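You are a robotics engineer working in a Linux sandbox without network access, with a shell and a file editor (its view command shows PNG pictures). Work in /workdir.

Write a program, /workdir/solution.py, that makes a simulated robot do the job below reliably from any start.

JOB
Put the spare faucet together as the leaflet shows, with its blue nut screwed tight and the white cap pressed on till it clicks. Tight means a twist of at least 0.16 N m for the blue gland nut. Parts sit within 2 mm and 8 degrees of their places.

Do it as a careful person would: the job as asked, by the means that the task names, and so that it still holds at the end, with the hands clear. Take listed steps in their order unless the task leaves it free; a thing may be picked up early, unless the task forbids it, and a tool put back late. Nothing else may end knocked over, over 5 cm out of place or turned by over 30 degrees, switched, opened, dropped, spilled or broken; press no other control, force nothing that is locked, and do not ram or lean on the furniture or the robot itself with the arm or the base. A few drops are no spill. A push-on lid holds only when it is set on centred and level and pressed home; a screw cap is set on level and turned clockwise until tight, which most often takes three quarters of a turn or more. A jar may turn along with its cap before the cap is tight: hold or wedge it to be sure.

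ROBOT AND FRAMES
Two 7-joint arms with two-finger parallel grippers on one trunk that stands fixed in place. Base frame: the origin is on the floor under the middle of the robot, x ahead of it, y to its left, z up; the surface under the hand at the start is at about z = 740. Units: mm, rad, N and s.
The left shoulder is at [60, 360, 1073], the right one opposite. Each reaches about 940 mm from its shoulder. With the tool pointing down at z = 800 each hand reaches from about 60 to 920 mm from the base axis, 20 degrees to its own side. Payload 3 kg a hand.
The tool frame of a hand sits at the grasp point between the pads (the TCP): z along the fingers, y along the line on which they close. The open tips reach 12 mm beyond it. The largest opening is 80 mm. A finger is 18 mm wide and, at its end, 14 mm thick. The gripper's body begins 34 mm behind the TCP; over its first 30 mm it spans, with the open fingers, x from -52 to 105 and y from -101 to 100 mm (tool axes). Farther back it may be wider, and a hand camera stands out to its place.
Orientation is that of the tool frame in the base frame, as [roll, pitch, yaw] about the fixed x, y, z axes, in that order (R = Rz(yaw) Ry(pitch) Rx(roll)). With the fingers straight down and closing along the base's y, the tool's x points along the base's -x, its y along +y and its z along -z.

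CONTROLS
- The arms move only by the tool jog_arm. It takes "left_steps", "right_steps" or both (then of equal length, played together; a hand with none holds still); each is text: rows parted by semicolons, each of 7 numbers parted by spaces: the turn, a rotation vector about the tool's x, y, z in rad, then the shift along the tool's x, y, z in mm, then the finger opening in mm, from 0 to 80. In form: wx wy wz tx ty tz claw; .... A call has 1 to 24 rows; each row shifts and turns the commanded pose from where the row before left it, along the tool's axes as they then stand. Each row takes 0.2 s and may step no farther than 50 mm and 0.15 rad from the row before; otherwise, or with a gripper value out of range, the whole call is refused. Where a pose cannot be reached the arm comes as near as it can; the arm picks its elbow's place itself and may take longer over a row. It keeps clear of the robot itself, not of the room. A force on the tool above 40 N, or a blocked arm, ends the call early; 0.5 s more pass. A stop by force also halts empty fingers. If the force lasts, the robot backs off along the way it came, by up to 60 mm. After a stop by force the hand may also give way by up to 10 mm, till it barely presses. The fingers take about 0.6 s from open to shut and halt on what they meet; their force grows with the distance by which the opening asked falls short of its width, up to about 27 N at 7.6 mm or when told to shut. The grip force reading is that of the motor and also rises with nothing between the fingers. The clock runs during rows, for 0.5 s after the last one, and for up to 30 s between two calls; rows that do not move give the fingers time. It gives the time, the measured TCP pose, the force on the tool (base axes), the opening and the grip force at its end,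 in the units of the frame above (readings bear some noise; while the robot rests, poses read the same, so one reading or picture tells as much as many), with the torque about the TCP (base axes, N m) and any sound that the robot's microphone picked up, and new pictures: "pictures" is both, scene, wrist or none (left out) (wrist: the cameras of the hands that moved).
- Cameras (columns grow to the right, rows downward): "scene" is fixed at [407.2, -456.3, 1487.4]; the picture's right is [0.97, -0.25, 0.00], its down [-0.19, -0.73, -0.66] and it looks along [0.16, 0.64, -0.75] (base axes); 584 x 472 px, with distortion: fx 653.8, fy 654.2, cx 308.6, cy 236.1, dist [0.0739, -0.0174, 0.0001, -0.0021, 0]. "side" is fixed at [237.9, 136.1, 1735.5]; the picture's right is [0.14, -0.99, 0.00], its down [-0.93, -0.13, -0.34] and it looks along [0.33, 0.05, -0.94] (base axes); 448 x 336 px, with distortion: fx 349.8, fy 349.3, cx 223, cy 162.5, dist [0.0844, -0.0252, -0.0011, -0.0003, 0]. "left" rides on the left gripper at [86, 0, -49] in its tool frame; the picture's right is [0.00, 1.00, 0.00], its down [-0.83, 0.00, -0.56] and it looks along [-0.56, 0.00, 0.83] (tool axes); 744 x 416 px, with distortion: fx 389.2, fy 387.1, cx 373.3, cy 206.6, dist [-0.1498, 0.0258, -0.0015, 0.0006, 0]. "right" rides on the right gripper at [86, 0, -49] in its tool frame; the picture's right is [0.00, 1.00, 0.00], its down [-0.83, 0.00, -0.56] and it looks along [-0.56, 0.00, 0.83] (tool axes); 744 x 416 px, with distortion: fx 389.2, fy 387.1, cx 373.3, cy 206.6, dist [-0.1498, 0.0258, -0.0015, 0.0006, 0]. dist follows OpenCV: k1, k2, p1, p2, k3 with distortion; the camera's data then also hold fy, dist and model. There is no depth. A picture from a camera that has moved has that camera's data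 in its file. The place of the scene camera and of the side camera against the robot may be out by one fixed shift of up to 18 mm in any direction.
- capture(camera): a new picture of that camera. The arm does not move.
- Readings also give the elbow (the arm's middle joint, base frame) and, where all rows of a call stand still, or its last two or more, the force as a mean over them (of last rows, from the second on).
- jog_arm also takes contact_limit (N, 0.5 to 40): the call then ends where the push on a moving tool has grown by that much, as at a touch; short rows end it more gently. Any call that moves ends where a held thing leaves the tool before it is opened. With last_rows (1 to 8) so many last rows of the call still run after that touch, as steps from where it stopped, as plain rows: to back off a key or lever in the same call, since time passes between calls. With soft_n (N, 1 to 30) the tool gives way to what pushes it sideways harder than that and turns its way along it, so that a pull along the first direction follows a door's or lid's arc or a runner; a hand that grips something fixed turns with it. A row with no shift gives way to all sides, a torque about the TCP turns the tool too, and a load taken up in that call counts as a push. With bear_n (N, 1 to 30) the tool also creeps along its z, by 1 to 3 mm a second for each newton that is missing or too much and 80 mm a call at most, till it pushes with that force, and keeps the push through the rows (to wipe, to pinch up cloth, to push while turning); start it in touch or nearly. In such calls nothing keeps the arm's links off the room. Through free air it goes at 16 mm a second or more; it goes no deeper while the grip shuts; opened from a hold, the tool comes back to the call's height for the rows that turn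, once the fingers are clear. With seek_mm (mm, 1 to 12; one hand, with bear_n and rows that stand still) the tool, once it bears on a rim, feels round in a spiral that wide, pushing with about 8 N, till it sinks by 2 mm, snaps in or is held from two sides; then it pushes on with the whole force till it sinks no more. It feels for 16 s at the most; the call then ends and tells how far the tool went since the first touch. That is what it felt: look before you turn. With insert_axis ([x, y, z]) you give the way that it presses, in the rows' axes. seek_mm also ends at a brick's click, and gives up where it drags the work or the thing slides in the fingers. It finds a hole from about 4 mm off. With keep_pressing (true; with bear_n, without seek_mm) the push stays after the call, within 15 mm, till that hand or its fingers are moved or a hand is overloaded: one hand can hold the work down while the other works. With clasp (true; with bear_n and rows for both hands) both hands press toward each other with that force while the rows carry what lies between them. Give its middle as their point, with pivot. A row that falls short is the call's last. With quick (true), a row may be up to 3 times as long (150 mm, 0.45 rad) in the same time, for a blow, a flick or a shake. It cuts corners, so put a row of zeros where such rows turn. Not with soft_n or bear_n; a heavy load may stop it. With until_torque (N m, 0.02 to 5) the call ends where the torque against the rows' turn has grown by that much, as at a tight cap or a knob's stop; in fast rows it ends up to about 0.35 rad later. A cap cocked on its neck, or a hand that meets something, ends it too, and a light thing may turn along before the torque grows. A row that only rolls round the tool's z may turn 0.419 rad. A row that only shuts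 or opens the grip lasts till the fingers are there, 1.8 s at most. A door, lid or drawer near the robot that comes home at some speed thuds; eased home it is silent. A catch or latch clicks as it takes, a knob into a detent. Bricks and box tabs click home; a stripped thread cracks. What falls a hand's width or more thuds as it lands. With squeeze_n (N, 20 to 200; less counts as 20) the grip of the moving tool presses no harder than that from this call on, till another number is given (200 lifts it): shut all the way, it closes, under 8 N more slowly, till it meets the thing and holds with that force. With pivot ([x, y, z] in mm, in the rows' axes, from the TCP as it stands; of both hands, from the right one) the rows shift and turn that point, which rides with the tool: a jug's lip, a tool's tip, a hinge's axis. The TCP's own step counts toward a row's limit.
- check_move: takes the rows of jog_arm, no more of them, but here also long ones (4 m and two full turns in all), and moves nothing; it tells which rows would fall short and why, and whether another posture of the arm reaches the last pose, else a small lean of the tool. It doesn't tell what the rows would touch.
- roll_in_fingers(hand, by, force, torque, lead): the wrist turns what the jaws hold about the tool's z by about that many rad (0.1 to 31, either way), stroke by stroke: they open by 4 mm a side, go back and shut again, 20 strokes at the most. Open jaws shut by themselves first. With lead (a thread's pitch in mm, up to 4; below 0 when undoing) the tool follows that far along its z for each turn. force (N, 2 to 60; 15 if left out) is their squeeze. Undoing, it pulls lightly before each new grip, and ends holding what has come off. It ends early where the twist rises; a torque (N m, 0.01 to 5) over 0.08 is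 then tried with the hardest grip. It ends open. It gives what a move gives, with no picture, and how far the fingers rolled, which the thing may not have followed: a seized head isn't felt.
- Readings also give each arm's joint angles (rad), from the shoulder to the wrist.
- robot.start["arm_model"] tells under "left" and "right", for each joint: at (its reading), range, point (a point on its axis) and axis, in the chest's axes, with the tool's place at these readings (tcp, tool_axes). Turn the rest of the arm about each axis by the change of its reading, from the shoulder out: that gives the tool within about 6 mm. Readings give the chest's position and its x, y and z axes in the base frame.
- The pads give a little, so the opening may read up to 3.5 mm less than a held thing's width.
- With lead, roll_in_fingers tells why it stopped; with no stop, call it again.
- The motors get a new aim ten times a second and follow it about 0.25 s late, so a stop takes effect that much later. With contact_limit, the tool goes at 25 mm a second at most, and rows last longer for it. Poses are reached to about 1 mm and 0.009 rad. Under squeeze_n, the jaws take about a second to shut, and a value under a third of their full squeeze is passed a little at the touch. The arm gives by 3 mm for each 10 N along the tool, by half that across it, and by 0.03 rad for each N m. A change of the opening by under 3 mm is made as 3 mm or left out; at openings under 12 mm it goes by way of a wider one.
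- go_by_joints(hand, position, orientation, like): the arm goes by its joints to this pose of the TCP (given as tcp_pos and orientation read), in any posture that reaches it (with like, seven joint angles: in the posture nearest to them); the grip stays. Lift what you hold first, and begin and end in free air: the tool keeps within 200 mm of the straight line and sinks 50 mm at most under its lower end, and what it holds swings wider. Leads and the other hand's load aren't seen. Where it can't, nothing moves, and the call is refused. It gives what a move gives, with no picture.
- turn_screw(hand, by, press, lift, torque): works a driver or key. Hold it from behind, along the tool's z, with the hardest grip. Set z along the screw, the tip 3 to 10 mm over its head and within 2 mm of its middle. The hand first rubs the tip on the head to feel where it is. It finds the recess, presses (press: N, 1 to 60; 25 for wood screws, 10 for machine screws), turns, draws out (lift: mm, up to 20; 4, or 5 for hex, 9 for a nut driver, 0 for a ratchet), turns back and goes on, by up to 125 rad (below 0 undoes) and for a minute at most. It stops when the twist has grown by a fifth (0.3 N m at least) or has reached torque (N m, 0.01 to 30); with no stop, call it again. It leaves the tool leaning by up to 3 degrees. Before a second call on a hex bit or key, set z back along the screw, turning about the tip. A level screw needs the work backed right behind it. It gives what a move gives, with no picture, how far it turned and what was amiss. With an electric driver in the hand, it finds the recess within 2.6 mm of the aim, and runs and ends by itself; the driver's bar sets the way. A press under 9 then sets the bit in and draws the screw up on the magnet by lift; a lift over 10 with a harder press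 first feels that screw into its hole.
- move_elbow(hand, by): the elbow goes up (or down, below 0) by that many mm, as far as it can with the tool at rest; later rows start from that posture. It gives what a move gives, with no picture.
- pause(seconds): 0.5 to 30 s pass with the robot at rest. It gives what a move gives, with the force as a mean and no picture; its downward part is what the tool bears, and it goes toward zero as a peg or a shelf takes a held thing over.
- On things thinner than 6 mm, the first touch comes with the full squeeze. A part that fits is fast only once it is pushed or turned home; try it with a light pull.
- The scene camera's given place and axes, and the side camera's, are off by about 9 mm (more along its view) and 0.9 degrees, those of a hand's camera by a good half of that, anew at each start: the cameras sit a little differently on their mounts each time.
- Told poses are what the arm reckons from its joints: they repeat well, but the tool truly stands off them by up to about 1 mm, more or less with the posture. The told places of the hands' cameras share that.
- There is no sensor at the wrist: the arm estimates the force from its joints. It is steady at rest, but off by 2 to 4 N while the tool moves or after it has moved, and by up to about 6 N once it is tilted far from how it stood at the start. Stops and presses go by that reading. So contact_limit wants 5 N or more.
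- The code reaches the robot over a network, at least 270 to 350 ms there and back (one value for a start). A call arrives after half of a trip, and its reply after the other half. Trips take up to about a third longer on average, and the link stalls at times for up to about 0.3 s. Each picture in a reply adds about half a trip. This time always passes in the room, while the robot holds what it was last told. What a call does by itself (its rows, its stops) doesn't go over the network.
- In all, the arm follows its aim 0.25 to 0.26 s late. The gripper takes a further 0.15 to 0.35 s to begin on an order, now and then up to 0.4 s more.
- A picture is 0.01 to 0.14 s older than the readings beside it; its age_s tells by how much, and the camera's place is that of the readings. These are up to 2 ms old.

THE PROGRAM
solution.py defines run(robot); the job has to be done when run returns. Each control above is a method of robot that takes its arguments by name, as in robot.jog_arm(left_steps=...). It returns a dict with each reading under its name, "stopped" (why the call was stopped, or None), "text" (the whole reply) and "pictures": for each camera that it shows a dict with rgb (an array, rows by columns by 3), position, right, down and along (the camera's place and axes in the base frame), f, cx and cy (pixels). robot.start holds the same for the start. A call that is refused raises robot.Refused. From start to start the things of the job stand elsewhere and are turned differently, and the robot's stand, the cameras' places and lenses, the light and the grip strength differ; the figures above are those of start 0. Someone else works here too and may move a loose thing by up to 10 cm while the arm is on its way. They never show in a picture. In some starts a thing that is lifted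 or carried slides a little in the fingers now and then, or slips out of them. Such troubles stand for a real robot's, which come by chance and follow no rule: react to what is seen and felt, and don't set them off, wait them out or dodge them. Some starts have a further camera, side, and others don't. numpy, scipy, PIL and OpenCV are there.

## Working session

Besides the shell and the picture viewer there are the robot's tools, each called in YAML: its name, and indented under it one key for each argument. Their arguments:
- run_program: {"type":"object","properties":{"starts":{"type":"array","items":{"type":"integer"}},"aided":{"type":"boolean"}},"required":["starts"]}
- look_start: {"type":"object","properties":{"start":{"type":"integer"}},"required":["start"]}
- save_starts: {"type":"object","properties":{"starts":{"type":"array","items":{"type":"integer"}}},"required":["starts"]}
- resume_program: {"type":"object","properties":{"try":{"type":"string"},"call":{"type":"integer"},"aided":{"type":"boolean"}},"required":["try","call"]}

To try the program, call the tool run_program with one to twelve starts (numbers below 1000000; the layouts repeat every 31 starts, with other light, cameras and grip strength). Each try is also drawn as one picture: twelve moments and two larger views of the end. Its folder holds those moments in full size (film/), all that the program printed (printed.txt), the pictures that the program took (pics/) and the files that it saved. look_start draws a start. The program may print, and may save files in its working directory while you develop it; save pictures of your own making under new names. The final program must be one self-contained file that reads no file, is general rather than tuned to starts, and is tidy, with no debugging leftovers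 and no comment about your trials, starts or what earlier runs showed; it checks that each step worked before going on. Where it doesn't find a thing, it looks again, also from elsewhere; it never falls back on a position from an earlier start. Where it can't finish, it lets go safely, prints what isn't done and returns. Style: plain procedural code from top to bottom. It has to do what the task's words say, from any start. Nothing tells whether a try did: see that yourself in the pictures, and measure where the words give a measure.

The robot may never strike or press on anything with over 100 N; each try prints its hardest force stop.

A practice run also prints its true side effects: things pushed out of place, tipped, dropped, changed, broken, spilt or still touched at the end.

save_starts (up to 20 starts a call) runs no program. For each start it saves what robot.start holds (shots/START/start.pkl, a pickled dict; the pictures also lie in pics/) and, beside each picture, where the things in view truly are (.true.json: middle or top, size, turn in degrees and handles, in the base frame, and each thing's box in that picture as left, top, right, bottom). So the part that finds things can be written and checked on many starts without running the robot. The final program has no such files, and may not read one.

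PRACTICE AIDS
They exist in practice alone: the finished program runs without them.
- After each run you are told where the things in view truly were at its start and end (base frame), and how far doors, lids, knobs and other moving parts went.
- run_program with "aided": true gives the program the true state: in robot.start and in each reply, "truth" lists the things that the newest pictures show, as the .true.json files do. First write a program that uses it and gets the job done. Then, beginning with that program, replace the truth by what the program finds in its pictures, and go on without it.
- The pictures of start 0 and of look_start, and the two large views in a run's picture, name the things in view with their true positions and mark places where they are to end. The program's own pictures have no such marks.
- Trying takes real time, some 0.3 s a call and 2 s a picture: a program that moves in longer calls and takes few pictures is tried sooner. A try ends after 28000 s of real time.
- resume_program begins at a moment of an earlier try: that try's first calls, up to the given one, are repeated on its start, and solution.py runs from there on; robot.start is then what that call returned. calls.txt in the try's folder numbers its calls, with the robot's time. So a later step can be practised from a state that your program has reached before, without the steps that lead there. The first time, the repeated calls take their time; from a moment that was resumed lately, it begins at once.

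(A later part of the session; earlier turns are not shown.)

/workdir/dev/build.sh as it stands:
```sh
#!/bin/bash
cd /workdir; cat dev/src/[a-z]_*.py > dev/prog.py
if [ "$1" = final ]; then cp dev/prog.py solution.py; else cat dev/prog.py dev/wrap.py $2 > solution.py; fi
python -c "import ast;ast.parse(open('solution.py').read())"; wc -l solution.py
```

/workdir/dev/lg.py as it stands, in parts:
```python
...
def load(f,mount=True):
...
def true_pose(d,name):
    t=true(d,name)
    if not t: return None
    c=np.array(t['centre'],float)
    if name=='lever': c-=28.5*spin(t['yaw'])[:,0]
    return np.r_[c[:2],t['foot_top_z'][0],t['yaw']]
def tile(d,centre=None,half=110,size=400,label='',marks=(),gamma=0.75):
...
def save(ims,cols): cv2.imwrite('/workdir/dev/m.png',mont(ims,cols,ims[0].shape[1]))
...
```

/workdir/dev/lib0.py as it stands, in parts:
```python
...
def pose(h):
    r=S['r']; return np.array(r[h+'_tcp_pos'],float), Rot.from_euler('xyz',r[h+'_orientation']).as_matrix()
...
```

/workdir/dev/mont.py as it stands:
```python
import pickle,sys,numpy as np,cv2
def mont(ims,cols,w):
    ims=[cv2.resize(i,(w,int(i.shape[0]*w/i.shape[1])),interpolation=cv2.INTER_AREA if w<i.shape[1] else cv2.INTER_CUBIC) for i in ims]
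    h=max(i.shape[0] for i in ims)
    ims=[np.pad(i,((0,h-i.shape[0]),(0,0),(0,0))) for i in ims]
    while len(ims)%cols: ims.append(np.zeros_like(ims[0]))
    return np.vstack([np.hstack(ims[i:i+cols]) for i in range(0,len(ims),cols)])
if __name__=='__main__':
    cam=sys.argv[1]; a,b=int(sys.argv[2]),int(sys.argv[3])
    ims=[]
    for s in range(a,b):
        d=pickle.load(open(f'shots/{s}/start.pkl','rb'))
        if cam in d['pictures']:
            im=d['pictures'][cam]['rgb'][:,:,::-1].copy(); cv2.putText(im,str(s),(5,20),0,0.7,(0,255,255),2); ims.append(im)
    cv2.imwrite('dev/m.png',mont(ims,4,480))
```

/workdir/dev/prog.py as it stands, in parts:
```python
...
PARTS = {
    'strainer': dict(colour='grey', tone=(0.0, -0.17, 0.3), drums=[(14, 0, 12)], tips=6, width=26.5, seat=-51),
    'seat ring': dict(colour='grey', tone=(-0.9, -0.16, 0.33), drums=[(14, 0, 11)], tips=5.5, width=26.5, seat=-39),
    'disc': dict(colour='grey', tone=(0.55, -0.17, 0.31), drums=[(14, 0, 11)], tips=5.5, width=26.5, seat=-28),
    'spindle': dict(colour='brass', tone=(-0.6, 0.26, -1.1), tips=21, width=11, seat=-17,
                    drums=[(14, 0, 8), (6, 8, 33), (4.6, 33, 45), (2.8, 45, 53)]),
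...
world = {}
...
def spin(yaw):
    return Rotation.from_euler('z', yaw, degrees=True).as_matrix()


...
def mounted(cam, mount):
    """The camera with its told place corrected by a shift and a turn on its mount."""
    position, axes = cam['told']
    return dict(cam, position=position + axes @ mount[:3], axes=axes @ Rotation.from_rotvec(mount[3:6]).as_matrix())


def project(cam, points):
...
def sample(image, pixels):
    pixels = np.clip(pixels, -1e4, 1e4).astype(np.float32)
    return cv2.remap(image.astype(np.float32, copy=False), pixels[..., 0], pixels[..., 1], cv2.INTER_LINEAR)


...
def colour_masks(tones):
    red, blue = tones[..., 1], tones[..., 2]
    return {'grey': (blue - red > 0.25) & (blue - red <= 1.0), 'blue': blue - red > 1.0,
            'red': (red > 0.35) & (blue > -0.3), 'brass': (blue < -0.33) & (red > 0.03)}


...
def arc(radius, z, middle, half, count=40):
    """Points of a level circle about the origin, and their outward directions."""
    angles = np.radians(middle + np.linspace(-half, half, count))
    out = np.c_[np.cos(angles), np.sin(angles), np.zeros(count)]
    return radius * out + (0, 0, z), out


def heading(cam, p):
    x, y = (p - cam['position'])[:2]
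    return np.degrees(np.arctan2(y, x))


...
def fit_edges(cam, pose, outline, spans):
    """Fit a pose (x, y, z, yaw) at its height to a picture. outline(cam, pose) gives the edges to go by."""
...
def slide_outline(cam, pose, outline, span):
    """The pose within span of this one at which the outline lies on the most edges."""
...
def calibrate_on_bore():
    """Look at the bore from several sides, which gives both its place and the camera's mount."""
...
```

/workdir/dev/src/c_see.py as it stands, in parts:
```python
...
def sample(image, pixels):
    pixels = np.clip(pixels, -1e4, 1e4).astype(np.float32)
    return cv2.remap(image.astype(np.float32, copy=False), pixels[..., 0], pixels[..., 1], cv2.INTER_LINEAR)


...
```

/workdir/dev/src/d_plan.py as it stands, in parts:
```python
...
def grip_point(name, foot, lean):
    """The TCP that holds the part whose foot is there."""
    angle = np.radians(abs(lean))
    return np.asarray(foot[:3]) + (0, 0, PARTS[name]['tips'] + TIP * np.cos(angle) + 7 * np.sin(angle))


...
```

View /workdir/dev/m.png

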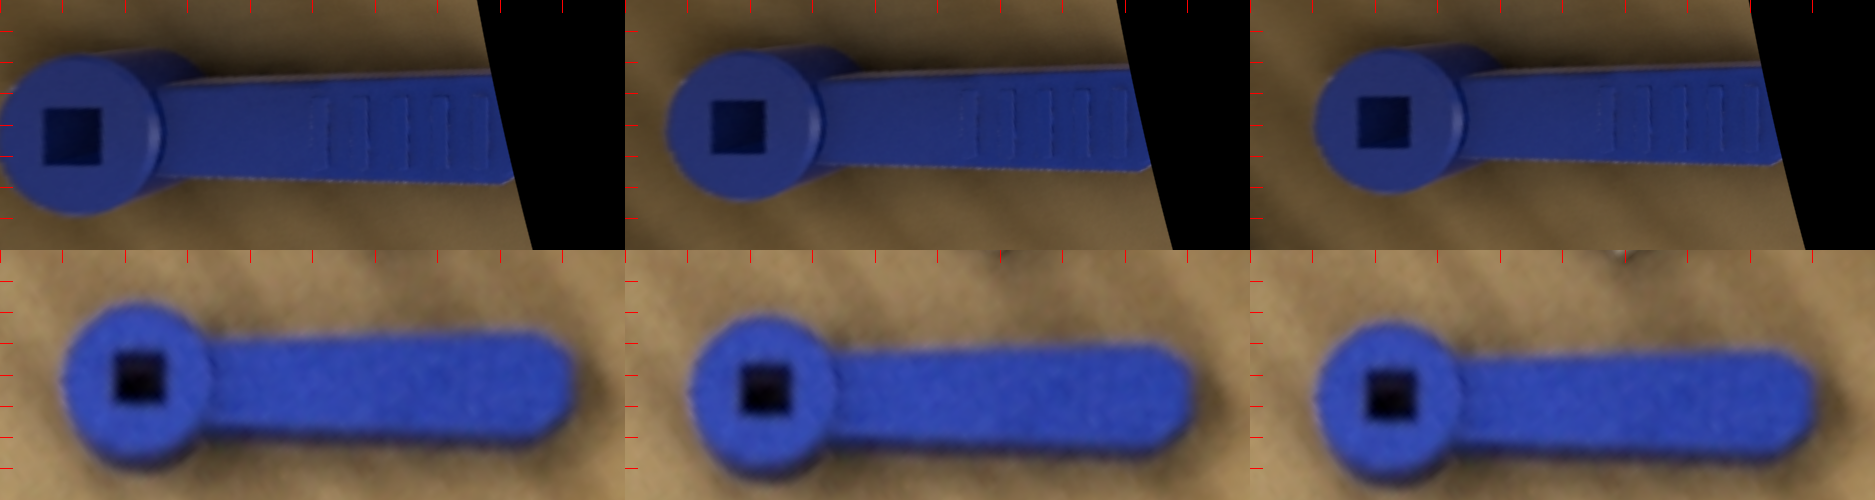

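```bash
cd /workdir; cat > dev/t_meas.py <<'E'
import sys; sys.path.insert(0,'dev')
from lg import *
from collections import defaultdict
def variant(name,kind,drop):
    def outline(cam,pose):
        radius,_,top=PARTS[name]['drums'][0]
        away=heading(cam,pose[:3])-pose[3]
        points,out=arc(radius,top-drop,away,75)
        if name=='spindle':
            keep=np.abs(np.linspace(-75,75,len(points)))>32; points,out=points[keep],out[keep]
        if 'both' in kind:
            near,no=arc(radius,top-drop if name=='strainer' else drop,away+180,75)
            points,out=np.vstack([points,near]),np.vstack([out,no])
        tone=np.array(PARTS[name]['tone'])
        if 'lin' in kind:
            w=world['left']['wood']
            rgb=lambda t:np.exp(t[0]+np.array([t[1],0,t[2]]))
            W,Pp=rgb(w),rgb(w+tone)
            d=Pp-W; m=d-0.85*W*(d@W)/(W@W)
            if name=='seat ring': m=d
            return points,out,cam['soft'],-m/(m@d)*1.5
        mix=tone*(0.15,1,1)
        return points,out,cam['tones'],-mix/(mix@tone)
    return outline
R=defaultdict(list)
for f in sorted(sum([glob.glob(f'runs/{r}*/p*_take.pkl') for r in sys.argv[1:]],[])):
    d=load(f); n=d['name']
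    if 'held' in d['world'] or n=='lever' or d['hand']!='left': continue
    P=true_pose(d,n)
    if P is None or np.linalg.norm(P[:2]-d['arm']['p'][:2])>6 or d['arm']['p'][2]>grip_point(n,P,0)[2]+30: continue
    u=spin(heading(d['cam'],P[:3]))[:2,:2]
    for kind,drop in [('far',0),('far lin',0),('both',0),('both lin',0)]:
        o=variant(n,kind,drop); s=fit_edges(d['cam'],slide_outline(d['cam'],P,o,5),o,(4,2.5,2))
        R[n,kind].append([*((s['pose'][:2]-P[:2])@u),s['quality']])
for k,v in R.items():
    v=np.array(v); print(k,len(v),'mean',np.round(v.mean(0),2),'sd',np.round(v.std(0),2),np.round(v[:,0],1)[:8])
E
python dev/t_meas.py 019 020
```

```text
('strainer', 'far') 5 mean [0.53 0.21 1.  ] sd [0.62 0.24 0.  ] [ 0.9  1.5  0.6  0.1 -0.3]
('strainer', 'far lin') 5 mean [0.2  0.19 1.  ] sd [0.61 0.23 0.  ] [ 0.5  1.2  0.1 -0.2 -0.6]
('strainer', 'both') 5 mean [0.27 0.18 0.97] sd [0.63 0.24 0.05] [ 0.7  1.2 -0.   0.1 -0.6]
('strainer', 'both lin') 5 mean [0.32 0.17 1.  ] sd [0.63 0.22 0.  ] [ 0.8  1.2  0.1  0.1 -0.6]
('seat ring', 'far') 5 mean [-1.65  0.24  0.94] sd [0.37 0.3  0.04] [-1.9 -1.5 -2.2 -1.1 -1.6]
('seat ring', 'far lin') 5 mean [-1.15  0.19  0.99] sd [0.33 0.3  0.02] [-1.4 -1.1 -1.5 -0.6 -1.1]
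('seat ring', 'both') 5 mean [0.05 0.25 0.48] sd [1.12 0.27 0.01] [ 0.8  0.9  1.2 -1.1 -1.5]
('seat ring', 'both lin') 5 mean [-0.38  0.23  0.52] sd [0.8  0.35 0.04] [-1.3  0.5  0.6 -0.6 -1.1]
('disc', 'far') 4 mean [0.05 0.27 0.99] sd [0.28 0.19 0.02] [-0.   0.2 -0.3  0.4]
('disc', 'far lin') 4 mean [-0.2   0.26  0.99] sd [0.29 0.2  0.02] [-0.2 -0.1 -0.6  0.1]
('disc', 'both') 4 mean [1.16 0.28 0.46] sd [0.24 0.21 0.07] [1.4 1.3 0.8 1.2]
('disc', 'both lin') 4 mean [0.92 0.24 0.46] sd [0.89 0.24 0.04] [ 1.5  1.4 -0.6  1.4]
('spindle', 'far') 4 mean [-1.47  0.18  0.87] sd [0.16 0.26 0.12] [-1.7 -1.4 -1.3 -1.4]
('spindle', 'far lin') 4 mean [-1.42  0.33  0.64] sd [0.41 0.33 0.07] [-2.1 -1.3 -1.2 -1. ]
('spindle', 'both') 4 mean [1.17 0.16 0.52] sd [0.5  0.19 0.01] [1.2 1.  2.  0.6]
('spindle', 'both lin') 4 mean [0.75 0.19 0.6 ] sd [0.43 0.17 0.01] [0.8 0.6 1.4 0.2]
('packing ring', 'far') 4 mean [-0.97 -0.03  0.99] sd [0.37 0.21 0.01] [-1.  -0.5 -0.8 -1.6]
('packing ring', 'far lin') 4 mean [-0.86 -0.07  1.  ] sd [0.37 0.25 0.  ] [-0.9 -0.4 -0.7 -1.4]
('packing ring', 'both') 4 mean [ 0.98 -0.11  0.5 ] sd [0.36 0.29 0.  ] [1.  1.1 1.4 0.4]
('packing ring', 'both lin') 4 mean [-0.07 -0.08  0.5 ] sd [0.75 0.23 0.  ] [-0.9  1.  -0.7  0.3]
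('nut', 'far') 43 mean [-0.85 -0.27  0.32] sd [0.3  0.23 0.19] [-0.6 -0.8 -0.9 -1.2 -0.4 -0.4 -1.1 -1.1]
('nut', 'far lin') 43 mean [-0.73 -0.28  0.32] sd [0.3  0.22 0.19] [-0.6 -0.8 -0.7 -1.1 -0.3 -0.3 -1.  -1. ]
('nut', 'both') 43 mean [-0.41 -0.25  0.36] sd [0.18 0.24 0.11] [-0.3 -0.4 -0.4 -0.5 -0.2 -0.2 -0.6 -0.4]
('nut', 'both lin') 43 mean [-0.45 -0.33  0.38] sd [0.17 0.24 0.11] [-0.4 -0.5 -0.5 -0.6 -0.2 -0.2 -0.7 -0.6]
```

```bash
cd /workdir; cat > /tmp/a.py <<'E'
import sys; sys.path.insert(0,'dev')
from lg import *
ims=[]
for run in ('020_start125','020_start127'):
  seen=set()
  for f in sorted(glob.glob(f'runs/{run}/p*_take.pkl')):
    d=load(f); n=d['name']
    if 'held' in d['world'] or d['hand']!='left' or n in seen: continue
    P=true_pose(d,n)
    if P is None or np.linalg.norm(P[:2]-d['arm']['p'][:2])>6 or d['arm']['p'][2]>grip_point(n,P,0)[2]+30: continue
    seen.add(n); r,_,t=PARTS[n]['drums'][0]; cam=d['cam']
    ims.append(tile(d,project(cam,P[:3]+(0,0,6)),half=r*4.6,size=316,label=n,marks=[(project(cam,arc(r,t,0,180,25)[0]+P[:3]),(0,255,0)),(project(cam,arc(r,0,heading(cam,P[:3])+180,90,13)[0]+P[:3]),(0,0,255))]))
save(ims,6)
E
python /tmp/a.py
```

```text
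(no output)
```

View /workdir/dev/m.png

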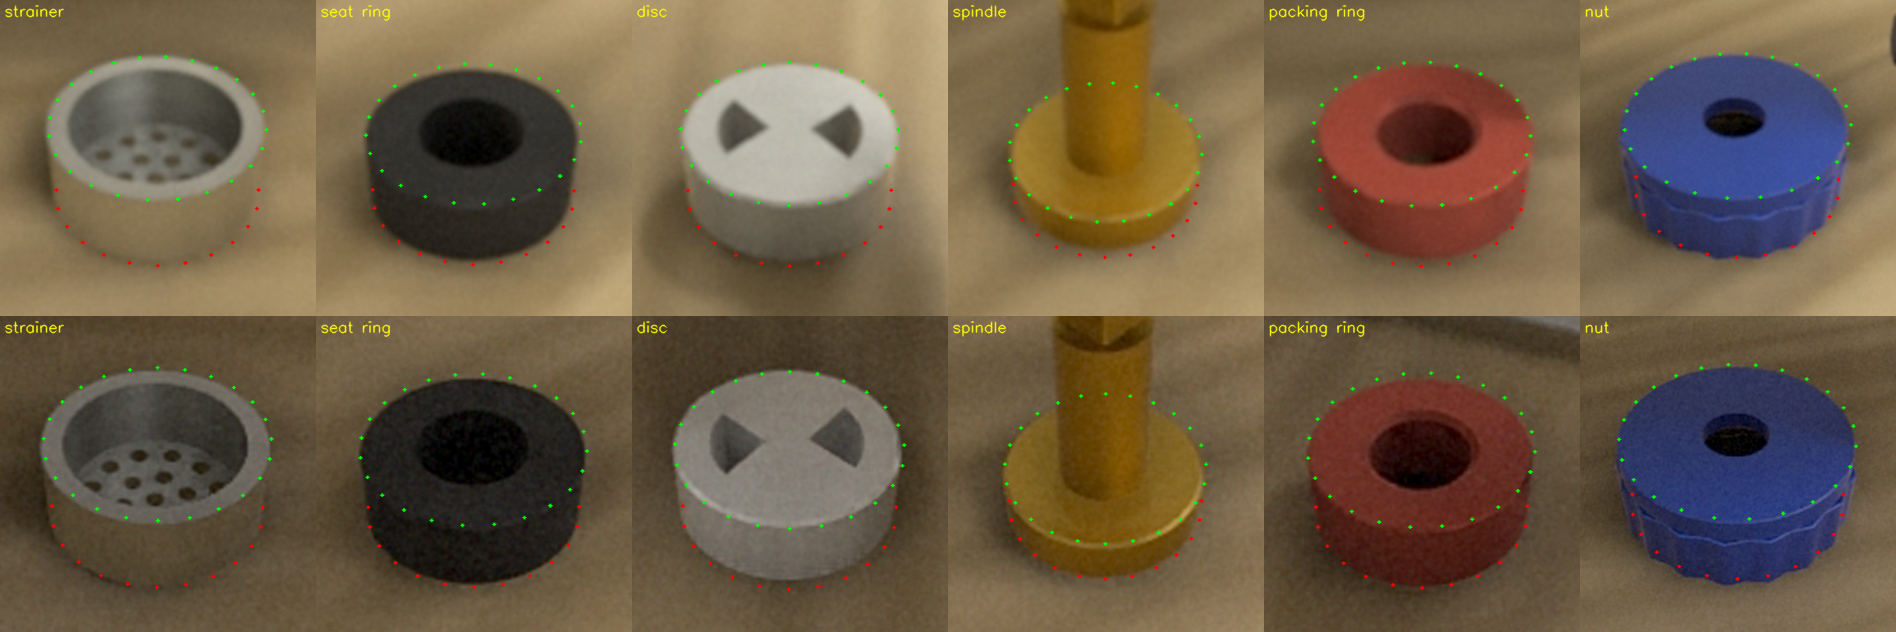

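```bash
cd /workdir; cat > /tmp/a.py <<'E'
import sys; sys.path.insert(0,'dev')
from lg import *
ims=[]
for run in sorted(glob.glob('runs/020*')):
    fs=sorted(glob.glob(f'{run}/p*calibrate_on_bore.pkl'))
    W=pickle.load(open(run+'/world.pkl','rb')); bore=W['bore']
    cams=[mounted(load(f)['cam'],W['left']['mount']) for f in fs]
    res=[]
    for r,z in [(45,-28),(45,-35),(38,-30),(55,-35)]:
        points,out=arc(r,z,0,179.5,360)
        o=np.mean([sample(colour_masks(c['tones'])['brass'],project(c,points+bore)) for c in cams],axis=0)
        x,y,_=(o>0.8*o.max())@out; res.append((round(np.degrees(np.arctan2(y,x))%360,1),int((o>0.8*o.max()).sum()),round(float(o.max()),2)))
    print(run,res)
    L=[fs[0]]+sorted(glob.glob(f'{run}/p*look_at*'))[:5]
    for f in L:
        d=load(f); cam=mounted(d['cam'],W['left']['mount'])
        ims.append(tile(d,project(cam,bore-(0,0,8)),half=65,size=310,label=d['name'],gamma=0.8))
    while len(ims)%6: ims.append(ims[-1]*0)
save(ims,6)
E
python /tmp/a.py
```

```text
Traceback (most recent call last):
  File "/tmp/a.py", line 12, in <module>
    x,y,_=(o>0.8*o.max())@out; res.append((round(np.degrees(np.arctan2(y,x))%360,1),int((o>0.8*o.max()).sum()),round(float(o.max()),2)))
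          ~~~~~~~~~~~~~~~^~~~
ValueError: matmul: Input operand 1 has a mismatch in its core dimension 0, with gufunc signature (n?,k),(k,m?)->(n?,m?) (size 360 is different from 1)
```

View /workdir/dev/m.png

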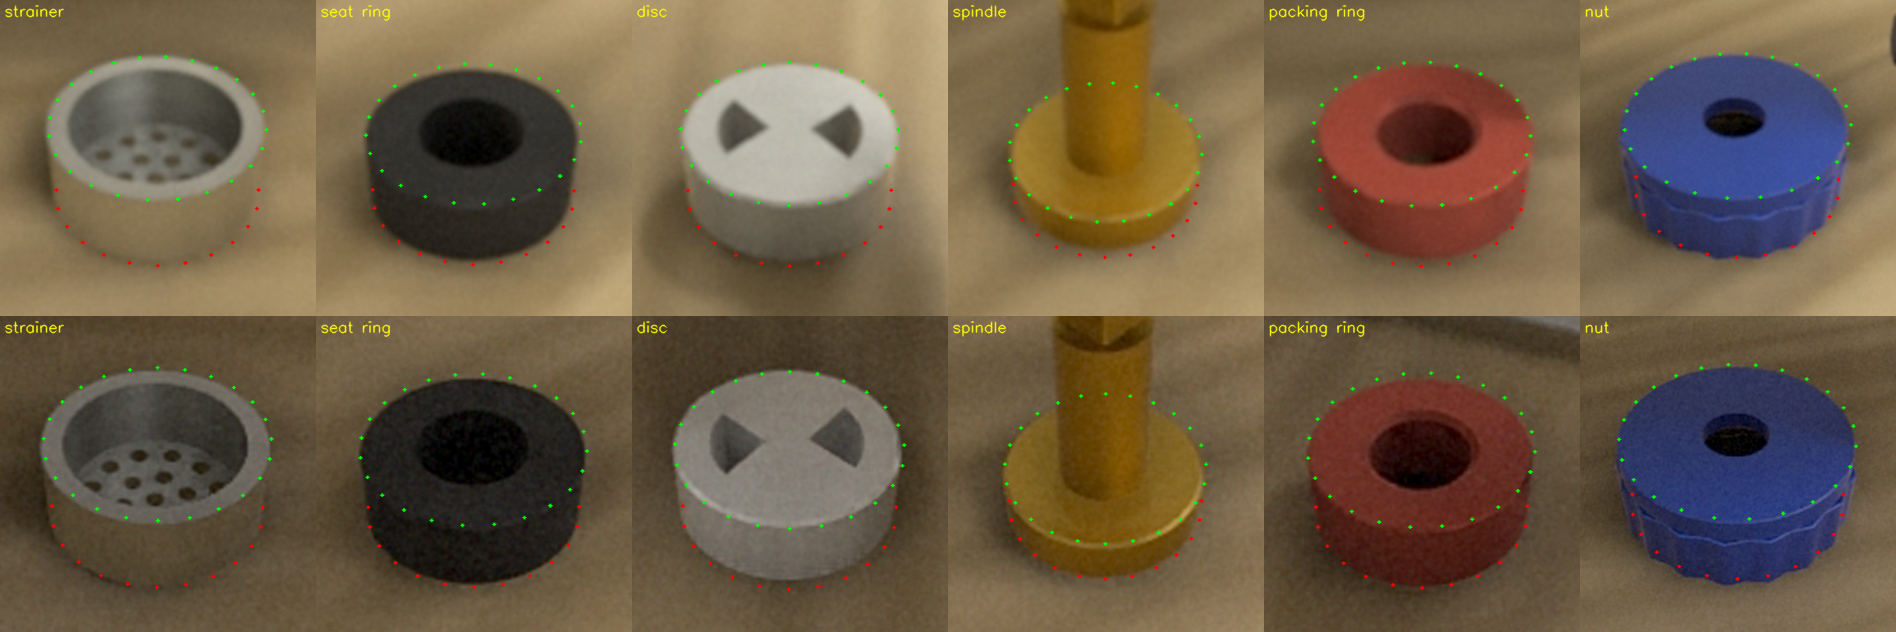

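```bash
cd /workdir; python - <<'E'
s=open('dev/src/c_see.py').read()
s=s.replace('''    pixels = np.clip(pixels, -1e4, 1e4).astype(np.float32)
    return cv2.remap(image.astype(np.float32, copy=False), pixels[..., 0], pixels[..., 1], cv2.INTER_LINEAR)
''','''    where = np.clip(pixels, -1e4, 1e4).astype(np.float32).reshape(len(pixels), -1, 2)
    values = cv2.remap(image.astype(np.float32, copy=False), where, None, cv2.INTER_LINEAR)
    return values.reshape(pixels.shape[:-1] + image.shape[2:])
''')
open('dev/src/c_see.py','w').write(s)
E
dev/build.sh; python /tmp/a.py
```

```text
981 solution.py
runs/020_start124 [(np.float64(180.0), 24, 1.0), (np.float64(180.5), 25, 1.0), (np.float64(180.5), 31, 1.0), (np.float64(179.6), 15, 1.0)]
runs/020_start125 [(np.float64(180.0), 24, 1.0), (np.float64(180.0), 26, 1.0), (np.float64(180.5), 31, 1.0), (np.float64(179.3), 17, 1.0)]
runs/020_start126 [(np.float64(179.5), 25, 1.0), (np.float64(180.0), 26, 1.0), (np.float64(179.5), 31, 1.0), (np.float64(180.0), 22, 1.0)]
runs/020_start127 [(np.float64(180.0), 24, 1.0), (np.float64(180.0), 26, 1.0), (np.float64(180.0), 30, 1.0), (np.float64(179.5), 20, 1.0)]
```

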